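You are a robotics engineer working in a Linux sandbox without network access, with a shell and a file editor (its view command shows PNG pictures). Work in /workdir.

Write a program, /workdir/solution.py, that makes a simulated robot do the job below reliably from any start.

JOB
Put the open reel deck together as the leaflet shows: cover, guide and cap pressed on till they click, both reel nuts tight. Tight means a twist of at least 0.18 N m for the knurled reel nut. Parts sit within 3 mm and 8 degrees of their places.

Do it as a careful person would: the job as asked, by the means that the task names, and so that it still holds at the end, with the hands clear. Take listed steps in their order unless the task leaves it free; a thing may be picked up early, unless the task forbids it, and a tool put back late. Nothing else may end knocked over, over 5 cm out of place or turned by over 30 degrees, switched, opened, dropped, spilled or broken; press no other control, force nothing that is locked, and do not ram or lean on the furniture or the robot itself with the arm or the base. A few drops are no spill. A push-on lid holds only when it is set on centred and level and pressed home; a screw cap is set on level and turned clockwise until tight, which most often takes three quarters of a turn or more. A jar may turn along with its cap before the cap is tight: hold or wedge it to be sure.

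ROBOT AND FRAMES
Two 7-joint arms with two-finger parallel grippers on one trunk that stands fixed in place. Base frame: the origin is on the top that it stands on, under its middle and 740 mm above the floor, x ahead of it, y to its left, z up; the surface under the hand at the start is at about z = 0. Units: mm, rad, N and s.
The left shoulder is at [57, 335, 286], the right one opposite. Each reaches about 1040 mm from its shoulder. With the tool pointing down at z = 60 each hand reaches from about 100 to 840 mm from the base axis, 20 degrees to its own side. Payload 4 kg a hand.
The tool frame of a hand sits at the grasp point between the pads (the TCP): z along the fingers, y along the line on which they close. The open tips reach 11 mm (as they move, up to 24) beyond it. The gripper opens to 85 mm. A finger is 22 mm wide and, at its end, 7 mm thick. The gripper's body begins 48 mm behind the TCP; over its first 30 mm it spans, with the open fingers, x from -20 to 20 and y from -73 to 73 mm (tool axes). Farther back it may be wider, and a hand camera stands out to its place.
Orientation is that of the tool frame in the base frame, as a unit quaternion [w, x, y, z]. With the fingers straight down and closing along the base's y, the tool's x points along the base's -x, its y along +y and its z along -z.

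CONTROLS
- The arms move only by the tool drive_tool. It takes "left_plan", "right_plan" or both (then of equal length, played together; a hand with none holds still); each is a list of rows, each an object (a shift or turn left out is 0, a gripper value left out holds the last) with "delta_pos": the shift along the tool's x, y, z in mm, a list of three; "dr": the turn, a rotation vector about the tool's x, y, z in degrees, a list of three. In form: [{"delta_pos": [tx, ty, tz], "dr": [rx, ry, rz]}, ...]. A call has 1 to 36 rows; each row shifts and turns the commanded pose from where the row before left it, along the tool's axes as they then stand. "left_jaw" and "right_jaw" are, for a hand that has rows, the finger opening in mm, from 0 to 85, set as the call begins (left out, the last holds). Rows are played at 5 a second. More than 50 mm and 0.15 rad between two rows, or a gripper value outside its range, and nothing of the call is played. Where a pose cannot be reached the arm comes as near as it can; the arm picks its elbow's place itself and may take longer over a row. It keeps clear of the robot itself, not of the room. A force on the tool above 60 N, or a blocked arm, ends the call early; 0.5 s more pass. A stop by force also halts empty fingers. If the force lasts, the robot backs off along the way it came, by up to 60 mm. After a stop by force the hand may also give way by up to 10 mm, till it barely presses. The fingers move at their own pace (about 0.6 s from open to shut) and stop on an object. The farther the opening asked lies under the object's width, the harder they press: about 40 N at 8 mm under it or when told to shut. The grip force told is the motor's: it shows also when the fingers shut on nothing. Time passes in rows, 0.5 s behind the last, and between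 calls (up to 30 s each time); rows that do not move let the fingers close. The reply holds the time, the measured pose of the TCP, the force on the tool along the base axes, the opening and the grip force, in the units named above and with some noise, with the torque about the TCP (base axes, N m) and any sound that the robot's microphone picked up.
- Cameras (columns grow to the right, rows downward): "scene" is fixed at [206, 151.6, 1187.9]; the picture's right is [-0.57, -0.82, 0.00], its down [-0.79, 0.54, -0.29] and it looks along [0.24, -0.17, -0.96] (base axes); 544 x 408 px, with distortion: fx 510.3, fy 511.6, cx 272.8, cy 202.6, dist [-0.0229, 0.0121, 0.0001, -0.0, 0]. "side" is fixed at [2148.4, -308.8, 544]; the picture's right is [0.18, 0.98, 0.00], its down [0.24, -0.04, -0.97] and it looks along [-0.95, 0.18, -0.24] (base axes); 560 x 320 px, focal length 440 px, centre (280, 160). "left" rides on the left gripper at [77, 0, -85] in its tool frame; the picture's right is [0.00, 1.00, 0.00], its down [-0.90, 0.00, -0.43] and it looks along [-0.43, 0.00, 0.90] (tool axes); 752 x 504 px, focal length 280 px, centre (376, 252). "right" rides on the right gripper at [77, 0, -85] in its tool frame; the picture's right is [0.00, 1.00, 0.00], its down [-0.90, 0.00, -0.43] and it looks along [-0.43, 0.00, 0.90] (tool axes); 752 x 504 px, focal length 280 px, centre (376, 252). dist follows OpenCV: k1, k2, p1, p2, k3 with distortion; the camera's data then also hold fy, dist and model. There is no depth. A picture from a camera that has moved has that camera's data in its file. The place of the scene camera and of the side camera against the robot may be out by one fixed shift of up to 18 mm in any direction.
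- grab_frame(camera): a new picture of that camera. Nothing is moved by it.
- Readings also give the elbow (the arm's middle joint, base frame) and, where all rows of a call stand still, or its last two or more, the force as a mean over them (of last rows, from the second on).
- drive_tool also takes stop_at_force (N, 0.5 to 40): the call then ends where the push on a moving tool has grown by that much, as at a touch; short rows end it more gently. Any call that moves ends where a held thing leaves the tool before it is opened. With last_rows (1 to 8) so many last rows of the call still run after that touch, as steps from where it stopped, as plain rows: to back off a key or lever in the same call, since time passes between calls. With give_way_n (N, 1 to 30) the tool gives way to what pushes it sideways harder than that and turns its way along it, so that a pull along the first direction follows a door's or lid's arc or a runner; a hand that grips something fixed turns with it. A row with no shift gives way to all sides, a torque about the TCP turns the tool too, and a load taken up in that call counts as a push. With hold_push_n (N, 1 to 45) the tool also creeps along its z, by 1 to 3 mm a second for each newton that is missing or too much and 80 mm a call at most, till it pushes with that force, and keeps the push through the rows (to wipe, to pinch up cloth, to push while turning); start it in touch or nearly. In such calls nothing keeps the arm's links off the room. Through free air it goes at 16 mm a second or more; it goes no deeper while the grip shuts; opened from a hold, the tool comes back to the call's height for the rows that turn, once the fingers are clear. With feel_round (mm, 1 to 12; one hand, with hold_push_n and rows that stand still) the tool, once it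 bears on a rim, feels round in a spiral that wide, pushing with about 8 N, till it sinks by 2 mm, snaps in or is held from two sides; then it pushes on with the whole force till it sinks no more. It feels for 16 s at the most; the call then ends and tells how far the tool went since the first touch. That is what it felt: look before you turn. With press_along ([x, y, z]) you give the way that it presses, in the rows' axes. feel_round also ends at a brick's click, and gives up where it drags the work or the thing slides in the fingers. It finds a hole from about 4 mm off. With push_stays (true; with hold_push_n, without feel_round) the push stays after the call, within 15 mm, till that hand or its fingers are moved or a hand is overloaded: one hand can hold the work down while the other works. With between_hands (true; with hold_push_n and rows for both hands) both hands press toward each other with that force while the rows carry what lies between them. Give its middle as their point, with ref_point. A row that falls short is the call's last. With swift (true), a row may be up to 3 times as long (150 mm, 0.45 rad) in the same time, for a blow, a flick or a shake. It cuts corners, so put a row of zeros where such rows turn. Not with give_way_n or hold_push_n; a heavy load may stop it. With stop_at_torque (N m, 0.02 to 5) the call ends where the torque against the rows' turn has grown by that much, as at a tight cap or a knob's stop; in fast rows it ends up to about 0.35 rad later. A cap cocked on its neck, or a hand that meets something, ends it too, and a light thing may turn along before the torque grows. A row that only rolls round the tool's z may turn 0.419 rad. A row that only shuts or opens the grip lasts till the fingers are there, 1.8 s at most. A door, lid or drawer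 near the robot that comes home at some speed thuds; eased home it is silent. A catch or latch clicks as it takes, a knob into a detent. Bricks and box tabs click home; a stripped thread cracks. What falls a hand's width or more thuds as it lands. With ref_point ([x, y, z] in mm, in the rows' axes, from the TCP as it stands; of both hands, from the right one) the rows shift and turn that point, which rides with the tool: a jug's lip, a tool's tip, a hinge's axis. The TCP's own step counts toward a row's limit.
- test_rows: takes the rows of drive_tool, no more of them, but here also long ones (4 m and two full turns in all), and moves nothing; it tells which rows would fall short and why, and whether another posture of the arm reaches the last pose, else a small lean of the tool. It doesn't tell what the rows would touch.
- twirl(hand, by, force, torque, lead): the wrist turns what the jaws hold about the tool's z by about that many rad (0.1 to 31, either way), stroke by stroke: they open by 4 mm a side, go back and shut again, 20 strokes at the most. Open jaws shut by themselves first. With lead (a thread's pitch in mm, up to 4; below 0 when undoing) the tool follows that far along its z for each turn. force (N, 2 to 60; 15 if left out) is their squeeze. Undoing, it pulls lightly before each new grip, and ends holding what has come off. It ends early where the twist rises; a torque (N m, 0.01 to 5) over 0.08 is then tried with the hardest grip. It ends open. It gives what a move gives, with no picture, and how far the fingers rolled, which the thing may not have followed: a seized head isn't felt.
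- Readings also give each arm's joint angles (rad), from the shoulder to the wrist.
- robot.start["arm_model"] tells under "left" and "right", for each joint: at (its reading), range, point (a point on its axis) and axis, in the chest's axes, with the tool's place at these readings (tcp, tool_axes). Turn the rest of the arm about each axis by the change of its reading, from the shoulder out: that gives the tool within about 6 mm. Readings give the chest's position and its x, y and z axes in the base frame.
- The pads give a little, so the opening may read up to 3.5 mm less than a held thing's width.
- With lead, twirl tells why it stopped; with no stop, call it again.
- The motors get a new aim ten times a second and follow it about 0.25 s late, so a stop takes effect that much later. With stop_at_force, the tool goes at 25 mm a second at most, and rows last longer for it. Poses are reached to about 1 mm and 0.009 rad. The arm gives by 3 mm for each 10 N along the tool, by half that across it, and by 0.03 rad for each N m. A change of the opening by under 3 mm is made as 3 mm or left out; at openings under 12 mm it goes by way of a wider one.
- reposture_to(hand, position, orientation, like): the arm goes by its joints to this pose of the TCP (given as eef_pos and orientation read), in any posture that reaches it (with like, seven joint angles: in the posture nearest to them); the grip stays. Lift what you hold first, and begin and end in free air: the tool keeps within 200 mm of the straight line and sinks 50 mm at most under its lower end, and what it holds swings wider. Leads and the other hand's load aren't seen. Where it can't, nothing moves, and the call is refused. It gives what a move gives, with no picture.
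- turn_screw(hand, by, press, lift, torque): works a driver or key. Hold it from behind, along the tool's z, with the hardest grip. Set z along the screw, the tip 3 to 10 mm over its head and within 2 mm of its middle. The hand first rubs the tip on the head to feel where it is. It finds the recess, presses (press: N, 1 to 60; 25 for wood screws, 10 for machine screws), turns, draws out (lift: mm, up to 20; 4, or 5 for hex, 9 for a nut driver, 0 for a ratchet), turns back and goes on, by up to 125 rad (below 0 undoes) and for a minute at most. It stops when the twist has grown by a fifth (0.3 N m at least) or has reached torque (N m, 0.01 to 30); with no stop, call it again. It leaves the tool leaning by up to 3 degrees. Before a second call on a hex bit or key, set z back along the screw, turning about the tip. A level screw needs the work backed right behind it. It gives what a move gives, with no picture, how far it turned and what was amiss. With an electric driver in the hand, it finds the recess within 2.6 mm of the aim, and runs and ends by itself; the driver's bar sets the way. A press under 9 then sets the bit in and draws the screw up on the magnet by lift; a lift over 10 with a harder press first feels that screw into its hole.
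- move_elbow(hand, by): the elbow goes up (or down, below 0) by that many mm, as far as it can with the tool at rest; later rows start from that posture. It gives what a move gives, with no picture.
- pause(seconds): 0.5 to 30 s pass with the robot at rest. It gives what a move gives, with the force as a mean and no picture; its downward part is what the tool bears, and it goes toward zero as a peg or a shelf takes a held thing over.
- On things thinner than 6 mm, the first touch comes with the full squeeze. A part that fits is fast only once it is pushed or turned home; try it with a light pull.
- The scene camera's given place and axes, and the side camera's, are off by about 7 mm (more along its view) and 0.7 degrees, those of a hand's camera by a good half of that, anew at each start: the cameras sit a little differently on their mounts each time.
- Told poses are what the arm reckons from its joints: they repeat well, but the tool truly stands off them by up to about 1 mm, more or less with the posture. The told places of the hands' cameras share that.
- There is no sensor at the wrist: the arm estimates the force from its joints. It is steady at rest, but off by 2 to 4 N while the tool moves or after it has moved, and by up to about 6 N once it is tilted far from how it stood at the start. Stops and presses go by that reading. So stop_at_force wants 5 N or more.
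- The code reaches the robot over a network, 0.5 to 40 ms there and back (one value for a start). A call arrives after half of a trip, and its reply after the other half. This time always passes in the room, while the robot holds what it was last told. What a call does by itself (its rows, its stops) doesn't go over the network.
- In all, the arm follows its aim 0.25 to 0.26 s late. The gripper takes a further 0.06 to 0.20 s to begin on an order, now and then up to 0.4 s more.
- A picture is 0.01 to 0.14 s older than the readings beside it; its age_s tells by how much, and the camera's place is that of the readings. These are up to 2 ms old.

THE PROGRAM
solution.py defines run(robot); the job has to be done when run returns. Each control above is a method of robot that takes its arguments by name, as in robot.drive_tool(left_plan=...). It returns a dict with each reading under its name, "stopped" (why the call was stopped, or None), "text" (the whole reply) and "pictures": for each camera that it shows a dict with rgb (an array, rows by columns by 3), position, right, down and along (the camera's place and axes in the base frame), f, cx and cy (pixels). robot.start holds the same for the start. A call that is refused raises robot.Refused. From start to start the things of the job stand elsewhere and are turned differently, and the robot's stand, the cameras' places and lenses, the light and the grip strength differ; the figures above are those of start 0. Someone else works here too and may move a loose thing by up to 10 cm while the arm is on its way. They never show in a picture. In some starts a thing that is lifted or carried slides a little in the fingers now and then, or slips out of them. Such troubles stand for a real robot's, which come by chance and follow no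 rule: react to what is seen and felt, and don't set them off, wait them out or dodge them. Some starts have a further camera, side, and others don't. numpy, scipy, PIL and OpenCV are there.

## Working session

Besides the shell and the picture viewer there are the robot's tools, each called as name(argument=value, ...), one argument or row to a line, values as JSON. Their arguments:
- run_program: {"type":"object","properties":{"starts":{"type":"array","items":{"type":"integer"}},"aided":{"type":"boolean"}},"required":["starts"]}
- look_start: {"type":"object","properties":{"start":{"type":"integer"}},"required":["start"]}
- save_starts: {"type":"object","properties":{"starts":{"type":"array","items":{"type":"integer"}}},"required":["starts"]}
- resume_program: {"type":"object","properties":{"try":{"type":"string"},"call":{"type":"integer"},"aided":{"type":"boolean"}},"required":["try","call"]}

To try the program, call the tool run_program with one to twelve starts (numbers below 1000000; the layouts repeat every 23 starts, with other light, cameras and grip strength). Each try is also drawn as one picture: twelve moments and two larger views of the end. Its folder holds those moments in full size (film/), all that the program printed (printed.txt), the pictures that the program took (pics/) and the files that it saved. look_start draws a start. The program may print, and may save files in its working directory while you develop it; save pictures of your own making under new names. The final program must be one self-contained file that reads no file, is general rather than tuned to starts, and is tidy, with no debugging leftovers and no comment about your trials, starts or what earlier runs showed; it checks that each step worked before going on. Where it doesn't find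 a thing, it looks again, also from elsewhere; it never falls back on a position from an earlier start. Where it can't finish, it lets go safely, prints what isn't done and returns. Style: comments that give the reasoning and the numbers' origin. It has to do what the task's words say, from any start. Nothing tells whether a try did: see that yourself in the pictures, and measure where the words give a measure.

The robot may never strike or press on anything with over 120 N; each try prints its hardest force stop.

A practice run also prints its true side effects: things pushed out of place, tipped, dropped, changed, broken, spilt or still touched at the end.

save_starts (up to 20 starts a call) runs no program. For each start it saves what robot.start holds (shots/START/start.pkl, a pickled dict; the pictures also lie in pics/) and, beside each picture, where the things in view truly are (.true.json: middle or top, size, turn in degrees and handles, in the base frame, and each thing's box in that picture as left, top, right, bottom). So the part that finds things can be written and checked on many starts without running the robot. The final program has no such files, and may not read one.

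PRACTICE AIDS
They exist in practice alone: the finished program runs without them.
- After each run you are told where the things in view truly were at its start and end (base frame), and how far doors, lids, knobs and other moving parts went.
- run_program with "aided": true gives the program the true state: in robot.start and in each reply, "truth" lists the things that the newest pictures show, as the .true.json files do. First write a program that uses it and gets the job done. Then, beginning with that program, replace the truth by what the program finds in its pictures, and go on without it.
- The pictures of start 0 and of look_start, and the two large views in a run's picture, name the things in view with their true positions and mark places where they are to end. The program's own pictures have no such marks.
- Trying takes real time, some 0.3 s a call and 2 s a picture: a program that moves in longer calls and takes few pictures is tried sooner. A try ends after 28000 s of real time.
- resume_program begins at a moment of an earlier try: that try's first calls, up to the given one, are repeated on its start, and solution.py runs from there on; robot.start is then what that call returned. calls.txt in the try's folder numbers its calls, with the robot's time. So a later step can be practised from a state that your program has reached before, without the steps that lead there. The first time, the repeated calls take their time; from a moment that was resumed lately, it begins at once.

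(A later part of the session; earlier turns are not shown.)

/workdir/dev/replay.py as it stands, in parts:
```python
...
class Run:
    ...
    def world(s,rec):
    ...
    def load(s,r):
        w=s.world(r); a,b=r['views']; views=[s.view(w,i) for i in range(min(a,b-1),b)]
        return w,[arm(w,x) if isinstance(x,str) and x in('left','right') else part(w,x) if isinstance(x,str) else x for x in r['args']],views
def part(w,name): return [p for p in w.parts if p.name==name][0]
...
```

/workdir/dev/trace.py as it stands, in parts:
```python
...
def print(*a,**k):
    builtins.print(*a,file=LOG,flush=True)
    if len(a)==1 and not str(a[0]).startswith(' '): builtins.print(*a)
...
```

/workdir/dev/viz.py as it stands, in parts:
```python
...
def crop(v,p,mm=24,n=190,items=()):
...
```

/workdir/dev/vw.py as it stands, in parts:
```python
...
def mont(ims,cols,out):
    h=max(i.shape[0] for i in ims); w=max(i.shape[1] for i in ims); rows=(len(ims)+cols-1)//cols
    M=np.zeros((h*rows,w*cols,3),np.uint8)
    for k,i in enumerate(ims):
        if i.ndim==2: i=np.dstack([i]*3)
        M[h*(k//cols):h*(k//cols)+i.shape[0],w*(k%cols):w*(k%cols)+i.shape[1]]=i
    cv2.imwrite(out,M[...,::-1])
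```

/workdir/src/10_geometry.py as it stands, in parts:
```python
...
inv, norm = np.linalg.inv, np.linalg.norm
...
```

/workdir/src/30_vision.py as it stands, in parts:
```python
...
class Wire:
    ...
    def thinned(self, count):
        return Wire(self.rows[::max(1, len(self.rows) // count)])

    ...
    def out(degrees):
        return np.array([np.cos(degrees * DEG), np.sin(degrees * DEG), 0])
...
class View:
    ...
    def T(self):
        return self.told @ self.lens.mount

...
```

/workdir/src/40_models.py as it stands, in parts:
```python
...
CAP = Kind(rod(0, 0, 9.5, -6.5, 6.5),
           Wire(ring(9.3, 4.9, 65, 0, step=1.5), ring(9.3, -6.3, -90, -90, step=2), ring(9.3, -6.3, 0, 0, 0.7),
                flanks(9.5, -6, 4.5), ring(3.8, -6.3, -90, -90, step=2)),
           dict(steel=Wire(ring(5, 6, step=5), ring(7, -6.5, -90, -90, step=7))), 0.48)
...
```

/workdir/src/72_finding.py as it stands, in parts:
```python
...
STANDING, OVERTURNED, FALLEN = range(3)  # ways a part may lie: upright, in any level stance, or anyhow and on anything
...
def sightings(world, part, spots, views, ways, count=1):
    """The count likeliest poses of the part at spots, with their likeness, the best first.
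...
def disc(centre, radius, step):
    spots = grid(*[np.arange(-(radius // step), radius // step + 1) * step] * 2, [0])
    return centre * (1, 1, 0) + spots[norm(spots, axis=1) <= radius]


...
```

run_program(
  starts=[72,78,80,83,85,87,89,90,91,94,101,103],
  aided=true,
)

```text
start 72: the program ran to its end; ended at 1220 s after 382 calls; force stops 0; side effects: none; picture: runs/029_start72/film.png
truly, at the start (base frame, mm): open reel deck middle [487.0, 19.0, 53.0], turned 47.0 degrees; reel platter middle [309.0, -377.0, 16.0], turned 117.0 degrees; silver tape reel middle [246.0, -168.0, 50.0], turned 21.0 degrees; reel platter middle [638.0, 183.0, 16.0], turned 31.0 degrees; empty red reel middle [647.0, 283.0, 50.0], turned 64.0 degrees; rubber pinch roller middle [590.0, 347.0, 13.0], turned 9.0 degrees; knurled reel nut middle [425.0, -233.0, 18.0], turned 41.0 degrees; knurled reel nut middle [779.0, 372.0, 9.0], turned 45.0 degrees; roller cap middle [279.0, -93.0, 16.0], turned -13.0 degrees; brass tape guide middle [375.0, -213.0, 18.0], turned -171.0 degrees; head cover middle [883.0, 243.0, 12.0], turned -50.0 degrees; reel deck leaflet middle [228.0, 255.0, 133.0], turned 45.0 degrees; reel board middle [296.0, -225.0, 27.0], turned 41.0 degrees; roller board middle [699.0, 229.0, 27.0], turned 44.0 degrees
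truly, at the end (base frame, mm): open reel deck middle [487.0, 19.0, 53.0], turned 47.0 degrees; reel platter middle [397.0, -6.0, 77.0], turned 169.0 degrees; silver tape reel middle [397.0, -6.0, 90.0], turned 167.0 degrees; reel platter middle [506.0, 111.0, 77.0], turned 106.0 degrees; empty red reel middle [507.0, 110.0, 90.0], turned 166.0 degrees; rubber pinch roller middle [588.0, 30.0, 77.0], turned 44.0 degrees; knurled reel nut middle [397.0, -6.0, 104.0], turned 42.0 degrees; knurled reel nut middle [507.0, 110.0, 104.0], turned -3.0 degrees; roller cap middle [588.0, 31.0, 91.0], turned 74.0 degrees; brass tape guide middle [470.0, -82.0, 79.0], turned 31.0 degrees; head cover middle [527.0, -18.0, 80.0], turned 46.0 degrees; blue synth lead middle [624.0, 533.0, 2.0]; reel deck leaflet middle [228.0, 255.0, 133.0], turned 45.0 degrees; green synth lead middle [656.0, 566.0, 2.0]
The deck is put together.
cpu 122 pics 86

start 78: the program ran to its end; ended at 1298 s after 398 calls; force stops 0; side effects: none; picture: runs/029_start78/film.png
truly, at the start (base frame, mm): open reel deck middle [472.0, 13.0, 53.0], turned 51.0 degrees; reel platter middle [158.0, -296.0, 7.0], turned 161.0 degrees; silver tape reel middle [216.0, -159.0, 50.0], turned 25.0 degrees; reel platter middle [655.0, 376.0, 16.0], turned 30.0 degrees; empty red reel middle [663.0, 291.0, 50.0], turned 67.0 degrees; rubber pinch roller middle [703.0, 131.0, 16.0], turned -9.0 degrees; knurled reel nut middle [125.0, -126.0, 14.0], turned 119.0 degrees; knurled reel nut middle [554.0, 233.0, 9.0], turned -95.0 degrees; roller cap middle [378.0, -228.0, 16.0], turned 137.0 degrees; brass tape guide middle [200.0, -47.0, 14.0], turned -97.0 degrees; head cover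 middle [785.0, 79.0, 20.0], turned -45.0 degrees; reel deck leaflet middle [261.0, 236.0, 133.0], turned 42.0 degrees; reel board middle [269.0, -212.0, 27.0], turned 45.0 degrees; roller board middle [718.0, 240.0, 27.0], turned 47.0 degrees
truly, at the end (base frame, mm): open reel deck middle [472.0, 13.0, 53.0], turned 51.0 degrees; reel platter middle [385.0, -20.0, 77.0], turned 61.0 degrees; silver tape reel middle [384.0, -21.0, 90.0], turned 51.0 degrees; reel platter middle [485.0, 105.0, 77.0], turned 94.0 degrees; empty red reel middle [485.0, 105.0, 90.0], turned 51.0 degrees; rubber pinch roller middle [572.0, 32.0, 77.0], turned 49.0 degrees; knurled reel nut middle [384.0, -20.0, 104.0], turned -76.0 degrees; knurled reel nut middle [484.0, 105.0, 104.0], turned -176.0 degrees; roller cap middle [572.0, 32.0, 91.0], turned -135.0 degrees; brass tape guide middle [464.0, -90.0, 79.0], turned -11.0 degrees; head cover middle [515.0, -22.0, 80.0], turned -129.0 degrees; blue synth lead middle [624.0, 533.0, 2.0]; reel deck leaflet middle [261.0, 236.0, 133.0], turned 42.0 degrees; green synth lead middle [656.0, 566.0, 2.0]
The deck is put together.
cpu 126 pics 90

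start 80: the program ran to its end; ended at 1243 s after 380 calls; force stops 0; side effects: none; picture: runs/029_start80/film.png
truly, at the start (base frame, mm): open reel deck middle [474.0, -2.0, 53.0], turned 42.0 degrees; reel platter middle [341.0, -318.0, 16.0], turned 74.0 degrees; silver tape reel middle [206.0, -148.0, 50.0], turned 24.0 degrees; reel platter middle [834.0, 285.0, 7.0], turned 69.0 degrees; empty red reel middle [644.0, 277.0, 50.0], turned 64.0 degrees; rubber pinch roller middle [661.0, 372.0, 16.0], turned -28.0 degrees; knurled reel nut middle [204.0, -245.0, 18.0], turned 5.0 degrees; knurled reel nut middle [735.0, 207.0, 18.0], turned -38.0 degrees; roller cap middle [289.0, -426.0, 7.0], turned 132.0 degrees; brass tape guide middle [253.0, -403.0, 9.0], turned 157.0 degrees; head cover middle [594.0, 195.0, 21.0], turned 170.0 degrees; blue synth lead middle [624.0, 533.0, 2.0]; green synth lead middle [656.0, 566.0, 2.0]; white synth lead middle [689.0, 598.0, 2.0]; reel board middle [258.0, -202.0, 27.0], turned 44.0 degrees; blue synth plug middle [697.0, 442.0, 7.0], turned 45.0 degrees
truly, at the end (base frame, mm): open reel deck middle [474.0, -2.0, 53.0], turned 42.0 degrees; reel platter middle [383.0, -20.0, 77.0], turned 85.0 degrees; silver tape reel middle [383.0, -20.0, 90.0], turned 162.0 degrees; reel platter middle [501.0, 87.0, 77.0], turned 36.0 degrees; empty red reel middle [502.0, 87.0, 90.0], turned 162.0 degrees; rubber pinch roller middle [576.0, 1.0, 77.0], turned -152.0 degrees; knurled reel nut middle [383.0, -20.0, 104.0], turned -89.0 degrees; knurled reel nut middle [502.0, 87.0, 104.0], turned -41.0 degrees; roller cap middle [577.0, 1.0, 91.0], turned 143.0 degrees; brass tape guide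 middle [450.0, -102.0, 79.0], turned -128.0 degrees; head cover middle [511.0, -43.0, 80.0], turned 42.0 degrees; blue synth lead middle [624.0, 533.0, 2.0]; reel deck leaflet middle [253.0, 232.0, 133.0], turned 51.0 degrees; green synth lead middle [656.0, 566.0, 2.0]
the take-up nut left the fingers; trying again
The deck is put together.
cpu 127 pics 88

start 83: the program ran to its end; ended at 639 s after 233 calls; force stops 0; side effects: none; picture: runs/029_start83/film.png
truly, at the start (base frame, mm): open reel deck middle [477.0, 18.0, 53.0], turned 45.0 degrees; reel platter middle [270.0, -397.0, 12.0], turned 119.0 degrees; silver tape reel middle [204.0, -174.0, 50.0], turned 25.0 degrees; reel platter middle [728.0, 20.0, 7.0], turned -90.0 degrees; empty red reel middle [654.0, 279.0, 50.0], turned 65.0 degrees; rubber pinch roller middle [607.0, 215.0, 16.0], turned 86.0 degrees; knurled reel nut middle [281.0, -104.0, 14.0], turned -51.0 degrees; knurled reel nut middle [832.0, 295.0, 9.0], turned 60.0 degrees; roller cap middle [154.0, -296.0, 7.0], turned 159.0 degrees; brass tape guide middle [240.0, -254.0, 18.0], turned 26.0 degrees; head cover middle [704.0, 154.0, 21.0], turned -97.0 degrees; reel deck leaflet middle [254.0, 239.0, 133.0], turned 52.0 degrees; reel board middle [257.0, -227.0, 27.0], turned 45.0 degrees; roller board middle [707.0, 226.0, 27.0], turned 45.0 degrees
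truly, at the end (base frame, mm): open reel deck middle [477.0, 18.0, 53.0], turned 45.0 degrees; reel platter middle [270.0, -397.0, 12.0], turned 119.0 degrees; silver tape reel middle [204.0, -174.0, 50.0], turned 25.0 degrees; reel platter middle [728.0, 20.0, 7.0], turned -90.0 degrees; empty red reel middle [654.0, 279.0, 50.0], turned 65.0 degrees; rubber pinch roller middle [579.0, 27.0, 77.0], turned 174.0 degrees; knurled reel nut middle [281.0, -104.0, 14.0], turned -51.0 degrees; knurled reel nut middle [832.0, 295.0, 9.0], turned 60.0 degrees; roller cap middle [422.0, 74.0, 77.0], turned 107.0 degrees; brass tape guide middle [458.0, -84.0, 79.0], turned 104.0 degrees; head cover middle [516.0, -21.0, 80.0], turned -135.0 degrees; blue synth lead middle [624.0, 533.0, 2.0]; reel deck leaflet middle [254.0, 239.0, 133.0], turned 52.0 degrees; green synth lead middle [656.0, 566.0, 2.0]
the roller cap left the fingers; trying again
no hand gets at the roller cap; trying again
no hand gets at the roller cap; trying again
no hand gets at the roller cap; trying again
no hand gets at the roller cap; trying again
no hand gets at the roller cap; trying again
no hand gets at the roller cap; trying again
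the roller cap could not be fitted
Not done: roller cap, supply platter, take-up platter, silver reel, red reel, supply nut, take-up nut
cpu 156 pics 70

start 85: the program ran to its end; ended at 1307 s after 403 calls; force stops 0; side effects: none; picture: runs/029_start85/film.png
truly, at the start (base frame, mm): open reel deck middle [500.0, 16.0, 53.0], turned 48.0 degrees; reel platter middle [119.0, -175.0, 16.0], turned 67.0 degrees; silver tape reel middle [198.0, -150.0, 50.0], turned 25.0 degrees; reel platter middle [635.0, 352.0, 16.0], turned 154.0 degrees; empty red reel middle [654.0, 279.0, 50.0], turned 65.0 degrees; rubber pinch roller middle [903.0, 283.0, 7.0], turned 169.0 degrees; knurled reel nut middle [257.0, -319.0, 18.0], turned -19.0 degrees; knurled reel nut middle [724.0, 116.0, 18.0], turned 95.0 degrees; roller cap middle [283.0, -102.0, 16.0], turned 89.0 degrees; brass tape guide middle [389.0, -172.0, 9.0], turned -67.0 degrees; head cover middle [834.0, 139.0, 21.0], turned -74.0 degrees; reel deck leaflet middle [234.0, 226.0, 133.0], turned 56.0 degrees; reel board middle [251.0, -203.0, 27.0], turned 45.0 degrees; roller board middle [707.0, 226.0, 27.0], turned 45.0 degrees
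truly, at the end (base frame, mm): open reel deck middle [500.0, 16.0, 53.0], turned 48.0 degrees; reel platter middle [411.0, -11.0, 77.0], turned 59.0 degrees; silver tape reel middle [411.0, -11.0, 90.0], turned 47.0 degrees; reel platter middle [518.0, 107.0, 77.0], turned -131.0 degrees; empty red reel middle [518.0, 107.0, 90.0], turned -71.0 degrees; rubber pinch roller middle [601.0, 30.0, 77.0], turned -163.0 degrees; knurled reel nut middle [411.0, -11.0, 104.0], turned 12.0 degrees; knurled reel nut middle [518.0, 107.0, 104.0], turned 23.0 degrees; roller cap middle [601.0, 30.0, 91.0], turned -113.0 degrees; brass tape guide middle [486.0, -86.0, 79.0], turned 103.0 degrees; head cover middle [541.0, -21.0, 80.0], turned -131.0 degrees; blue synth lead middle [624.0, 533.0, 2.0]; green synth lead middle [656.0, 566.0, 2.0]; reel deck leaflet middle [234.0, 226.0, 133.0], turned 56.0 degrees
The deck is put together.
cpu 137 pics 90

start 87: the program ran to its end; ended at 1437 s after 458 calls; force stops 0; side effects: none; picture: runs/029_start87/film.png
truly, at the start (base frame, mm): open reel deck middle [496.0, 20.0, 53.0], turned 48.0 degrees; reel platter middle [144.0, -188.0, 16.0], turned 58.0 degrees; silver tape reel middle [225.0, -169.0, 50.0], turned 25.0 degrees; reel platter middle [808.0, 260.0, 16.0], turned -144.0 degrees; empty red reel middle [674.0, 274.0, 50.0], turned 63.0 degrees; rubber pinch roller middle [809.0, 169.0, 16.0], turned -140.0 degrees; knurled reel nut middle [169.0, -369.0, 9.0], turned -116.0 degrees; knurled reel nut middle [593.0, 234.0, 18.0], turned 69.0 degrees; roller cap middle [244.0, -306.0, 16.0], turned -106.0 degrees; brass tape guide middle [380.0, -164.0, 12.0], turned -51.0 degrees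; head cover middle [759.0, 328.0, 20.0], turned 81.0 degrees; reel deck leaflet middle [269.0, 265.0, 133.0], turned 39.0 degrees; reel board middle [278.0, -222.0, 27.0], turned 45.0 degrees; roller board middle [724.0, 219.0, 27.0], turned 43.0 degrees
truly, at the end (base frame, mm): open reel deck middle [496.0, 20.0, 53.0], turned 48.0 degrees; reel platter middle [407.0, -7.0, 77.0], turned 40.0 degrees; silver tape reel middle [408.0, -7.0, 90.0], turned 47.0 degrees; reel platter middle [515.0, 111.0, 77.0], turned 173.0 degrees; empty red reel middle [515.0, 111.0, 90.0], turned -72.0 degrees; rubber pinch roller middle [598.0, 33.0, 77.0], turned -105.0 degrees; knurled reel nut middle [407.0, -7.0, 104.0], turned -137.0 degrees; knurled reel nut middle [515.0, 111.0, 104.0], turned 112.0 degrees; roller cap middle [598.0, 33.0, 91.0], turned -11.0 degrees; brass tape guide middle [482.0, -82.0, 79.0], turned 93.0 degrees; head cover middle [537.0, -17.0, 80.0], turned -132.0 degrees; reel deck leaflet middle [269.0, 265.0, 133.0], turned 39.0 degrees; blue synth lead middle [624.0, 533.0, 2.0]; green synth lead middle [656.0, 566.0, 2.0]
the roller cap left the fingers; trying again
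the supply platter has been moved; trying again
The deck is put together.
cpu 154 pics 111

start 89: the program ran to its end; ended at 1229 s after 381 calls; force stops 0; side effects: none; picture: runs/029_start89/film.png
truly, at the start (base frame, mm): open reel deck middle [476.0, -10.0, 53.0], turned 139.0 degrees; reel platter middle [580.0, -227.0, 16.0], turned 17.0 degrees; silver tape reel middle [666.0, -269.0, 50.0], turned 119.0 degrees; reel platter middle [133.0, 125.0, 14.0], turned -50.0 degrees; empty red reel middle [223.0, 158.0, 50.0], turned 155.0 degrees; rubber pinch roller middle [359.0, 225.0, 16.0], turned -26.0 degrees; knurled reel nut middle [741.0, -139.0, 18.0], turned 72.0 degrees; knurled reel nut middle [225.0, 334.0, 9.0], turned 158.0 degrees; roller cap middle [800.0, -103.0, 16.0], turned -79.0 degrees; brass tape guide middle [619.0, -150.0, 12.0], turned 58.0 degrees; head cover middle [398.0, 315.0, 20.0], turned 20.0 degrees; left monitor speaker middle [226.0, -806.0, 180.0], turned -135.0 degrees; roller board middle [276.0, 211.0, 27.0], turned 135.0 degrees; red synth lead middle [624.0, -534.0, 2.0]; yellow synth lead middle [656.0, -566.0, 2.0]; purple synth lead middle [689.0, -599.0, 2.0]
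truly, at the end (base frame, mm): open reel deck middle [476.0, -10.0, 53.0], turned 139.0 degrees; reel platter middle [505.0, -98.0, 77.0], turned 69.0 degrees; silver tape reel middle [505.0, -98.0, 90.0], turned 139.0 degrees; reel platter middle [385.0, 7.0, 77.0], turned -112.0 degrees; empty red reel middle [384.0, 7.0, 90.0], turned -102.0 degrees; rubber pinch roller middle [461.0, 92.0, 77.0], turned -10.0 degrees; knurled reel nut middle [504.0, -99.0, 104.0], turned 14.0 degrees; knurled reel nut middle [384.0, 7.0, 104.0], turned -146.0 degrees; roller cap middle [461.0, 91.0, 91.0], turned -93.0 degrees; brass tape guide middle [578.0, -22.0, 79.0], turned 73.0 degrees; head cover middle [513.0, 32.0, 80.0], turned 138.0 degrees; left monitor speaker middle [226.0, -806.0, 180.0], turned -135.0 degrees; red synth lead middle [624.0, -534.0, 2.0]; reel deck leaflet middle [230.0, -261.0, 133.0], turned 134.0 degrees; yellow synth lead middle [656.0, -566.0, 2.0]
The deck is put together.
cpu 127 pics 89

start 90: the program ran to its end; ended at 1225 s after 382 calls; force stops 0; side effects: none; picture: runs/029_start90/film.png
truly, at the start (base frame, mm): open reel deck middle [509.0, 19.0, 53.0], turned 46.0 degrees; reel platter middle [213.0, -315.0, 16.0], turned -111.0 degrees; silver tape reel middle [206.0, -170.0, 50.0], turned 25.0 degrees; reel platter middle [782.0, 359.0, 7.0], turned -9.0 degrees; empty red reel middle [654.0, 279.0, 50.0], turned 65.0 degrees; rubber pinch roller middle [774.0, 100.0, 16.0], turned 20.0 degrees; knurled reel nut middle [289.0, -63.0, 9.0], turned 128.0 degrees; knurled reel nut middle [858.0, 138.0, 9.0], turned -162.0 degrees; roller cap middle [300.0, -296.0, 16.0], turned -126.0 degrees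; brass tape guide middle [404.0, -296.0, 18.0], turned -145.0 degrees; head cover middle [660.0, 351.0, 21.0], turned -172.0 degrees; reel deck leaflet middle [247.0, 235.0, 133.0], turned 50.0 degrees; reel board middle [259.0, -223.0, 27.0], turned 45.0 degrees; roller board middle [707.0, 226.0, 27.0], turned 45.0 degrees
truly, at the end (base frame, mm): open reel deck middle [509.0, 19.0, 53.0], turned 46.0 degrees; reel platter middle [419.0, -6.0, 77.0], turned -46.0 degrees; silver tape reel middle [419.0, -6.0, 90.0], turned 46.0 degrees; reel platter middle [530.0, 110.0, 77.0], turned -85.0 degrees; empty red reel middle [529.0, 110.0, 90.0], turned 166.0 degrees; rubber pinch roller middle [611.0, 30.0, 77.0], turned 80.0 degrees; knurled reel nut middle [419.0, -6.0, 104.0], turned 96.0 degrees; knurled reel nut middle [529.0, 110.0, 104.0], turned -136.0 degrees; roller cap middle [611.0, 30.0, 91.0], turned 44.0 degrees; brass tape guide middle [493.0, -83.0, 79.0], turned 33.0 degrees; head cover middle [549.0, -19.0, 80.0], turned -134.0 degrees; blue synth lead middle [624.0, 533.0, 2.0]; reel deck leaflet middle [247.0, 235.0, 133.0], turned 50.0 degrees; green synth lead middle [656.0, 566.0, 2.0]
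The deck is put together.
cpu 121 pics 84

start 91: the program ran to its end; ended at 1341 s after 417 calls; force stops 0; side effects: none; picture: runs/029_start91/film.png
truly, at the start (base frame, mm): open reel deck middle [489.0, 27.0, 53.0], turned 50.0 degrees; reel platter middle [258.0, -336.0, 14.0], turned 171.0 degrees; silver tape reel middle [212.0, -149.0, 50.0], turned 26.0 degrees; reel platter middle [778.0, 321.0, 12.0], turned 34.0 degrees; empty red reel middle [654.0, 279.0, 50.0], turned 65.0 degrees; rubber pinch roller middle [890.0, 172.0, 7.0], turned 92.0 degrees; knurled reel nut middle [221.0, -85.0, 18.0], turned -50.0 degrees; knurled reel nut middle [722.0, 128.0, 18.0], turned -78.0 degrees; roller cap middle [152.0, -301.0, 7.0], turned -66.0 degrees; brass tape guide middle [344.0, -122.0, 12.0], turned 137.0 degrees; head cover middle [781.0, 65.0, 19.0], turned -92.0 degrees; reel deck leaflet middle [219.0, 238.0, 133.0], turned 40.0 degrees; reel board middle [266.0, -201.0, 27.0], turned 46.0 degrees; roller board middle [707.0, 226.0, 27.0], turned 45.0 degrees
truly, at the end (base frame, mm): open reel deck middle [489.0, 27.0, 53.0], turned 50.0 degrees; reel platter middle [400.0, -4.0, 77.0], turned -171.0 degrees; silver tape reel middle [401.0, -4.0, 90.0], turned 50.0 degrees; reel platter middle [503.0, 119.0, 77.0], turned -19.0 degrees; empty red reel middle [503.0, 119.0, 90.0], turned -70.0 degrees; rubber pinch roller middle [589.0, 45.0, 77.0], turned 143.0 degrees; knurled reel nut middle [401.0, -4.0, 104.0], turned 22.0 degrees; knurled reel nut middle [503.0, 119.0, 104.0], turned 58.0 degrees; roller cap middle [589.0, 45.0, 91.0], turned -134.0 degrees; brass tape guide middle [479.0, -76.0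, 79.0], turned 3.0 degrees; head cover middle [531.0, -8.0, 80.0], turned -130.0 degrees; blue synth lead middle [624.0, 533.0, 2.0]; reel deck leaflet middle [219.0, 238.0, 133.0], turned 40.0 degrees; green synth lead middle [656.0, 566.0, 2.0]
The deck is put together.
cpu 129 pics 91

start 94: the program ran to its end; ended at 1412 s after 454 calls; force stops 0; side effects: none; picture: runs/029_start94/film.png
truly, at the start (base frame, mm): open reel deck middle [465.0, 3.0, 53.0], turned 44.0 degrees; reel platter middle [313.0, -191.0, 16.0], turned 88.0 degrees; silver tape reel middle [195.0, -171.0, 50.0], turned 25.0 degrees; reel platter middle [871.0, 291.0, 7.0], turned 100.0 degrees; empty red reel middle [654.0, 279.0, 50.0], turned 65.0 degrees; rubber pinch roller middle [631.0, 175.0, 16.0], turned -170.0 degrees; knurled reel nut middle [474.0, -233.0, 9.0], turned 110.0 degrees; knurled reel nut middle [584.0, 342.0, 9.0], turned 19.0 degrees; roller cap middle [232.0, -339.0, 16.0], turned 135.0 degrees; brass tape guide middle [281.0, -429.0, 9.0], turned -169.0 degrees; head cover middle [810.0, 140.0, 21.0], turned -156.0 degrees; reel board middle [248.0, -224.0, 27.0], turned 45.0 degrees; reel deck leaflet middle [237.0, 261.0, 133.0], turned 49.0 degrees
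truly, at the end (base frame, mm): open reel deck middle [465.0, 3.0, 53.0], turned 44.0 degrees; reel platter middle [374.0, -17.0, 77.0], turned -85.0 degrees; silver tape reel middle [374.0, -17.0, 90.0], turned 163.0 degrees; reel platter middle [489.0, 93.0, 77.0], turned -68.0 degrees; empty red reel middle [489.0, 93.0, 90.0], turned 163.0 degrees; rubber pinch roller middle [567.0, 10.0, 77.0], turned -94.0 degrees; knurled reel nut middle [489.0, 93.0, 104.0], turned 165.0 degrees; knurled reel nut middle [374.0, -18.0, 104.0], turned -2.0 degrees; roller cap middle [567.0, 9.0, 91.0], turned -166.0 degrees; brass tape guide middle [444.0, -98.0, 79.0], turned 118.0 degrees; head cover middle [503.0, -37.0, 80.0], turned 44.0 degrees; reel deck leaflet middle [237.0, 261.0, 133.0], turned 49.0 degrees; blue synth lead middle [624.0, 533.0, 2.0]; green synth lead middle [656.0, 566.0, 2.0]
the fingers did not shut properly on the head cover; trying again
the fingers did not shut properly on the head cover; trying again
The deck is put together.
cpu 153 pics 108

start 101: the program ran to its end; ended at 1393 s after 440 calls; force stops 0; side effects: none; picture: runs/029_start101/film.png
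truly, at the start (base frame, mm): open reel deck middle [472.0, 13.0, 53.0], turned 51.0 degrees; reel platter middle [158.0, -296.0, 7.0], turned 161.0 degrees; silver tape reel middle [216.0, -159.0, 50.0], turned 25.0 degrees; reel platter middle [655.0, 376.0, 16.0], turned 30.0 degrees; empty red reel middle [663.0, 291.0, 50.0], turned 67.0 degrees; rubber pinch roller middle [703.0, 131.0, 16.0], turned -9.0 degrees; knurled reel nut middle [125.0, -126.0, 14.0], turned 119.0 degrees; knurled reel nut middle [554.0, 233.0, 9.0], turned -95.0 degrees; roller cap middle [378.0, -228.0, 16.0], turned 137.0 degrees; brass tape guide middle [200.0, -47.0, 14.0], turned -97.0 degrees; head cover middle [785.0, 79.0, 20.0], turned -45.0 degrees; reel deck leaflet middle [261.0, 236.0, 133.0], turned 42.0 degrees; reel board middle [269.0, -212.0, 27.0], turned 45.0 degrees; roller board middle [718.0, 240.0, 27.0], turned 47.0 degrees
truly, at the end (base frame, mm): open reel deck middle [472.0, 12.0, 53.0], turned 51.0 degrees; reel platter middle [385.0, -20.0, 77.0], turned 111.0 degrees; silver tape reel middle [384.0, -21.0, 90.0], turned 51.0 degrees; reel platter middle [485.0, 104.0, 77.0], turned 84.0 degrees; empty red reel middle [485.0, 104.0, 90.0], turned 171.0 degrees; rubber pinch roller middle [572.0, 32.0, 77.0], turned 120.0 degrees; knurled reel nut middle [384.0, -20.0, 104.0], turned -72.0 degrees; knurled reel nut middle [484.0, 105.0, 104.0], turned 174.0 degrees; roller cap middle [572.0, 32.0, 91.0], turned -25.0 degrees; brass tape guide middle [464.0, -90.0, 79.0], turned -9.0 degrees; head cover middle [515.0, -22.0, 80.0], turned 51.0 degrees; blue synth lead middle [624.0, 533.0, 2.0]; reel deck leaflet middle [261.0, 236.0, 133.0],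 turned 42.0 degrees; green synth lead middle [656.0, 566.0, 2.0]
the roller cap does not come free; trying again
The deck is put together.
cpu 137 pics 97

start 103: the program ran to its end; ended at 1204 s after 361 calls; force stops 0; side effects: none; picture: runs/029_start103/film.png
truly, at the start (base frame, mm): open reel deck middle [474.0, -2.0, 53.0], turned 42.0 degrees; reel platter middle [341.0, -318.0, 16.0], turned 74.0 degrees; silver tape reel middle [206.0, -148.0, 50.0], turned 24.0 degrees; reel platter middle [834.0, 284.0, 7.0], turned 69.0 degrees; empty red reel middle [644.0, 277.0, 50.0], turned 64.0 degrees; rubber pinch roller middle [661.0, 372.0, 16.0], turned -28.0 degrees; knurled reel nut middle [204.0, -245.0, 18.0], turned 5.0 degrees; knurled reel nut middle [735.0, 207.0, 18.0], turned -38.0 degrees; roller cap middle [289.0, -426.0, 7.0], turned 132.0 degrees; brass tape guide middle [253.0, -403.0, 9.0], turned 157.0 degrees; head cover middle [594.0, 195.0, 21.0], turned 170.0 degrees; reel deck leaflet middle [253.0, 232.0, 133.0], turned 51.0 degrees; reel board middle [258.0, -202.0, 27.0], turned 44.0 degrees; roller board middle [696.0, 223.0, 27.0], turned 44.0 degrees
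truly, at the end (base frame, mm): open reel deck middle [474.0, -2.0, 53.0], turned 42.0 degrees; reel platter middle [383.0, -20.0, 77.0], turned -75.0 degrees; silver tape reel middle [384.0, -20.0, 90.0], turned 162.0 degrees; reel platter middle [502.0, 86.0, 77.0], turned -159.0 degrees; empty red reel middle [501.0, 87.0, 90.0], turned 161.0 degrees; rubber pinch roller middle [577.0, 1.0, 77.0], turned -153.0 degrees; knurled reel nut middle [383.0, -20.0, 104.0], turned -121.0 degrees; knurled reel nut middle [502.0, 87.0, 104.0], turned 53.0 degrees; roller cap middle [577.0, 1.0, 91.0], turned -111.0 degrees; brass tape guide middle [450.0, -102.0, 79.0], turned -176.0 degrees; head cover middle [511.0, -43.0, 80.0], turned 42.0 degrees; blue synth lead middle [624.0, 533.0, 2.0]; reel deck leaflet middle [253.0, 232.0, 133.0], turned 51.0 degrees; green synth lead middle [656.0, 566.0, 2.0]
The deck is put together.
cpu 122 pics 84
```

```bash
cd /workdir; grep -B4 -A8 "left the fingers; t" runs/029_start83/log.txt | cut -c1-130; echo; sed -n 2,24p runs/029_start94/log.txt | cut -c1-130; echo; grep -B5 -A6 "come free" runs/029_start101/log.txt | cut -c1-150; echo;  grep -B6 -A4 "been moved" runs/029_start87/log.txt | cut -c1-130
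```

```text
roller cap: left lying pitch 135 w 19/35 cost 31
  hold w 18.8 d [ 0.2  0.3 -1.3] r [ 0.1 -0.1  0.1] true-est [-1.  -0.8 -0.2] tilt 91 t475 #50
  deck d [ 0.1 -0.4]
   STOP stopped in row 5 (left hand): the held thing left the tool; the commanded pose is now the measured one [0.8 1.4 0. ] t477 
the roller cap left the fingers; trying again
   STOP stopped in row 2 (left hand): the held thing left the tool; the commanded pose is now the measured one [-0.2  0.  -2.9] t4
  search roller cap [521.  101.1] [0.8, 0.77, 0.67] true-est [ -88.7 -133.6   -0.1] tilt 88 #52 cpu 5
  inspect l roller cap False [0.36] n3 true-est [ -88.7 -133.6   -0.1] tilt 88 t504 #55
  inspect l roller cap False [0.5] n4 true-est [-153.7   46.   -12.8] tilt 88 t531 #59
  inspect l roller cap False [0.4] n3 true-est [ -82.  -122.     0.1] tilt 88 t558 #62
  search roller cap [393.3 -25.8] [0.83, 0.8, 0.71] true-est [138.6 163.3  71. ] tilt 88 #64 cpu 3
  inspect r roller cap False [0.31] n4 true-est [138.6 163.3  71. ] tilt 88 t620 #68
  inspect r roller cap True [0.85] n2 shift 4.0 tilt 21 hole -0.6 true-est [-35.8 143.3   6.6] tilt 88 t632 #70

  search silver reel [727.  242.2] [0.17, 0.13, 0.13] true-est [-459.1 -458.2   34.8] tilt 0 #20 cpu 13
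  search red reel [ 215.2 -251. ] [0.02] true-est [617.1 482.   36.9] tilt 0 #20 cpu 3
  search red reel [727.  242.2] [1.03] true-est [0.5 0.7 0.2] tilt 0 #20 cpu 4
  search supply platter [ 215.2 -251. ] [1.05, 0.12, 0.06] true-est [ 0.9 -1.3  0. ] tilt 0 #20 cpu 1
  search supply platter [727.  242.2] [1.02, 0.08, 0.08] true-est [1.  1.  0.1] tilt 0 #20 cpu 1
  search take-up platter [ 215.2 -251. ] [0.13, 0.1, 0.08] true-est [102.6   6.   -0.4] tilt 0 #20 cpu 1
  search take-up platter [727.  242.2] [1.02, 0.08, 0.08] true-est [1.  1.  0.1] tilt 0 #20 cpu 1
  search head cover [ 215.2 -251. ] [0.28, 0.19, 0.18] true-est [578.2 652.4   9.4] tilt 0 #20 cpu 10
  search head cover [727.  242.2] [1.05, 0.25] true-est [ 0.3  0.9 -0.3] tilt 0 #20 cpu 9
  search pinch roller [ 215.2 -251. ] [0.14, 0.12, 0.09] true-est [422.7 387.    0.1] tilt 0 #20 cpu 1
  search pinch roller [727.  242.2] [0.94, 0.1, 0.07] true-est [ 0.4  1.  -0.9] tilt 0 #20 cpu 1
  search supply nut [ 215.2 -251. ] [0.42, 0.27, 0.24] true-est [192.9 196.7   0. ] tilt 0 #20 cpu 1
  search supply nut [727.  242.2] [0.76, 0.2, 0.14] true-est [ 0.6  1.3 -0.3] tilt 0 #20 cpu 1
  search take-up nut [ 215.2 -251. ] [0.42, 0.27, 0.24] true-est [192.9 196.7   0. ] tilt 0 #20 cpu 1
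  search take-up nut [727.  242.2] [0.18, 0.16, 0.15] true-est [-273.   166.4   -8.5] tilt 0 #20 cpu 1
  search tape guide [ 215.2 -251. ] [1.06] true-est [ 0.  -1.2 -1.2] tilt 0 #20 cpu 1
  search tape guide [727.  242.2] [0.09, 0.05, 0.04] true-est [-439.9 -905.2    0.4] tilt 0 #20 cpu 1
  search roller cap [ 215.2 -251. ] [0.84, 0.43, 0.42] true-est [ 0.6 -0.6 -0. ] tilt 0 #20 cpu 1
  search roller cap [727.  242.2] [0.41, 0.4, 0.29] true-est [-552.7 -489.7    1.3] tilt 0 #20 cpu 1
survey missing ['take-up nut'] t95 #20 cpu 80
  inspect l head cover True [1.01] n2 shift 0.3 tilt 0 hole -3.4 true-est [ 0.1  0.8 -0.1] tilt 0 t181 #22
head cover: left seat pitch 15 w 35/51 cost 9
head cover: right upright pitch 45 w 35/51 cost 11

  feel 10 [0.4 0.9 1.1] F [ 0.4 -1.8 -0.2] SNAP it sank and bears again, or is held from two sides
  inspect r roller cap True [0.9] n2 shift 3.5 tilt 21 hole -1.0 true-est [0.3 2.3 3.3] tilt 0 t455 #48
roller cap: right None
roller cap: left None
roller cap: right seat pitch 15 w 19/35 cost 6
the roller cap does not come free; trying again
  search roller cap [570.7  29.3] [0.96, 0.86, 0.77] true-est [-1.1 -1.4  1.2] tilt 0 #51 cpu 3
  inspect l roller cap True [1.16] n2 shift 2.1 tilt 0 hole -1.0 true-est [-0.2 -0.5 -0.4] tilt 0 t505 #53
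  push 30 [-0.7 -0.3 12.9] F [-8.6  6.7 29.8]  
  push 42 [-0.9 -0.7 13. ] F [-12.2   9.5  42.2]  
  inspect l roller cap True [1.1] n2 shift 1.2 tilt 0 hole -0.7 true-est [-0.2 -0.8  0.8] tilt 0 t537 #55
  inspect r supply platter True [1.02] n2 shift 0.2 tilt 0  true-est [-0.9  1.2 -0.7] tilt 0 t558 #57

supply platter: right None
supply platter: left seat pitch 0 w 52/68 cost 2
  inspect l supply platter True [1.03] n2 shift 1.5 tilt 0  true-est [1.1 0.2 0.1] tilt 0 t561 #59
supply platter: left seat pitch 0 w 52/68 cost 4
  last look False [0. 0. 0.] true-est [ 96.1 -27.8   0.1] tilt 0 t568 #60
  inspect l supply platter False [0.14] n3 true-est [ 96.1 -27.8   0.1] tilt 0 t591 #63
the supply platter has been moved; trying again
  search supply platter [ 142.9 -188.2] [0.36, 0.32, 0.16] true-est [ -8.6 -11.2 -22. ] tilt 0 #65 cpu 3
  search supply platter [  39.2 -173.5] [0.32, 0.22, 0.16] true-est [ 60.3 -64.2 -18.6] tilt 0 #67 cpu 3
  search supply platter [ 172.4 -294.6] [0.89, 0.33, 0.22] true-est [ 0.1 -0.4 -0.6] tilt 0 #69 cpu 1
  inspect r supply platter True [0.93] n2 shift 0.6 tilt 0  true-est [ 0.2 -1.  -0.6] tilt 0 t646 #71
```

```bash
cd /workdir && cat > dev/s1.py <<'E'
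exec(open('/workdir/dev/replay.py').read())
R=Run('029_start83'); r=[r for r in R.rec if r['fn']=='inspect'][-1]; w,args,views=R.load(r)
w=R.world([r for r in R.rec if r['fn']=='plan_pick'][-1]); cap=part(w,'roller cap'); print(inv(w.deck)@cap.T)
mont([crop(v,cap.T[:3,3],50,400,[(CAP.wire.thinned(60),cap.T,(255,0,0))]) for v in views[:3]],3,'/workdir/dbg.png')
E
python3 dev/s1.py
```

```text
[[ -0.76  -0.54   0.35 -74.9 ]
 [  0.56  -0.82  -0.05 -46.22]
 [  0.32   0.16   0.93   2.56]
 [  0.     0.     0.     1.  ]]
```

View /workdir/dbg.png

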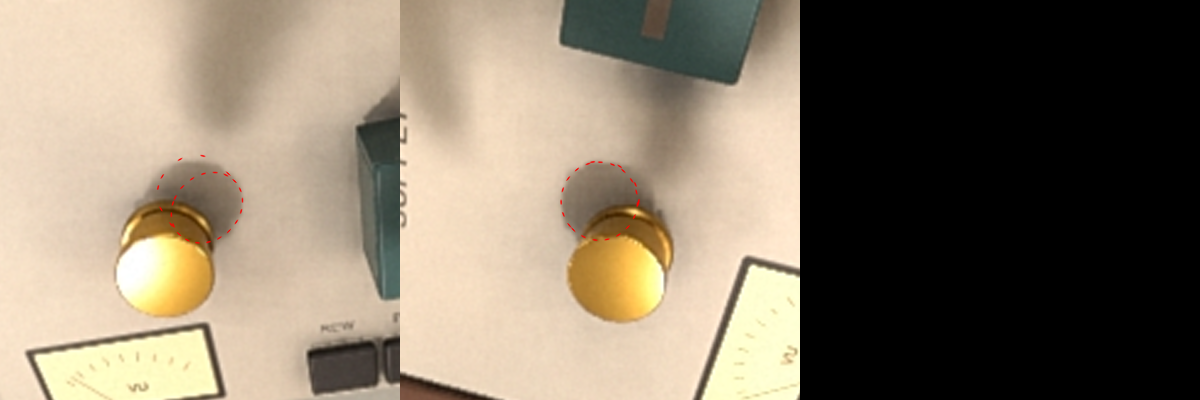

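```bash
cd /workdir && ls runs | tr '\n' ' ' | cut -c1-2500; cat > dev/s2.py <<'E'
# collect cap cases: (run, record index, pose, is_true)
exec(open('/workdir/dev/replay.py').read())
import multiprocessing,os
def work(d):
    R=Run(d.split('/')[-2]); out=[]
    for i,r in enumerate(R.rec):
        try:
            if r['fn']=='inspect' and r['args'][1]=='roller cap':
                w,args,views=R.load(r); cap=args[1]; found=sightings(w,cap,disc(args[2][:3,3],14,2),views,FALLEN); idx=list(range(*r['views']))
            elif r['fn']=='sightings' and r['args'][0]=='roller cap' and r['views'][1]>20:
                w,args,views=R.load(r); cap=args[0]; found=sightings(w,cap,disc(args[1],135,3),views,FALLEN,6); idx=list(range(*r['views']))
            else: continue
        except Exception as e: continue
        tr=[t for v in views for t in v.truth or [] if t['name']=='roller cap']
        for T,s in found: out.append(dict(run=R.dir.split('/')[-1],rec=i,fn=r['fn'],idx=idx,T=T,score=s,truth=tr[-1] if tr else None))
    return out
if __name__=='__main__':
    ds=[d for d in sorted(glob.glob('/workdir/runs/0[12][0-9]_*/trace.pkl')) if int(d.split('/')[-2][:3])>=17]
    with multiprocessing.Pool(2) as p: res=sum(p.map(work,ds,1),[])
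    pickle.dump(res,open('/tmp/capcases.pkl','wb')); print(len(res))
E
export OMP_NUM_THREADS=1 OPENBLAS_NUM_THREADS=1; time python3 dev/s2.py
```

```text
003_start2 004_start2 006_start11 007_start11 008_start0 008_start11 008_start13 009_start15 009_start6 010_start0 010_start1 010_start14 010_start15 010_start18 010_start20 010_start21 010_start3 010_start5 010_start6 010_start7 010_start9 011_start11 012_start11 013_start11 014_start20 014_start3 015_start20 015_start3 016_start11 016_start5 017_start21 017_start9 018_start23 018_start24 018_start29 018_start30 018_start33 018_start35 018_start36 018_start37 019_start25 019_start26 019_start27 019_start31 019_start38 019_start39 019_start40 019_start41 019_start42 019_start43 019_start59 020_start40 021_start42 022_start40 023_start40 024_start40 025_start59 026_start61 026_start62 026_start63 026_start65 026_start68 026_start82 027_start68 028_start63 028_start69 028_start70 028_start72 028_start73 028_start74 028_start75 028_start76 028_start77 028_start79 028_start81 029_start101 029_start103 029_start72 029_start78 029_start80 029_start83 029_start85 029_start87 029_start89 029_start90 029_start91 029_start94 
354
real	2m41.931s
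user	5m2.674s
sys	0m2.468s
```

```bash
cd /workdir; ls; ls src dev; wc -l src/*.py; ls /tmp/capcases.pkl
```

```text
dbg.png
dev
pics
runs
shots
solution.py
src
start0
v
dev:
all13.sh
alltruth.pkl
b_drag.py
b_twist.py
ba.py
ba2.npy
ba2.py
build.py
chaos.py
closeset.py
cut.py
cut2.py
d1.py
d2.py
d3.py
d4.py
d5.py
d6.py
dbgroute.py
dry.py
e1.py
e2.py
f1.py
f2.py
f3.py
f4.py
f5.py
f6.py
f7.py
fake.py
g1.py
g2.py
g3.py
g4.py
h1.py
h2.py
he.npy
leaf.py
lib0.py
lint.py
mkresume.py
p1.py
p1t.py
p2.py
q1.py
q2.py
q3.py
r1.py
r2.py
r3.py
r4.py
r5.py
r6.py
r7.py
r8.py
r9.py
replay.py
s1.py
s2.py
sub.py
t1.py
t10.py
t11.py
t12.py
t13.py
t14.py
t15.py
t16.py
t17.py
t18.py
t19.py
t2.py
t3.py
t4.py
t5.py
t6.py
t7.py
t8.py
t9.py
trace.py
truth.py
tworld.py
viz.py
vw.py

src:
00_head.py
10_geometry.py
20_robot_model.py
30_vision.py
40_models.py
50_world.py
60_arm.py
70_survey.py
72_finding.py
75_planning.py
80_handling.py
90_job.py
    11 src/00_head.py
   165 src/10_geometry.py
   103 src/20_robot_model.py
   262 src/30_vision.py
   137 src/40_models.py
    80 src/50_world.py
   251 src/60_arm.py
   115 src/70_survey.py
   302 src/72_finding.py
   259 src/75_planning.py
   254 src/80_handling.py
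   116 src/90_job.py
  2055 total
/tmp/capcases.pkl
```

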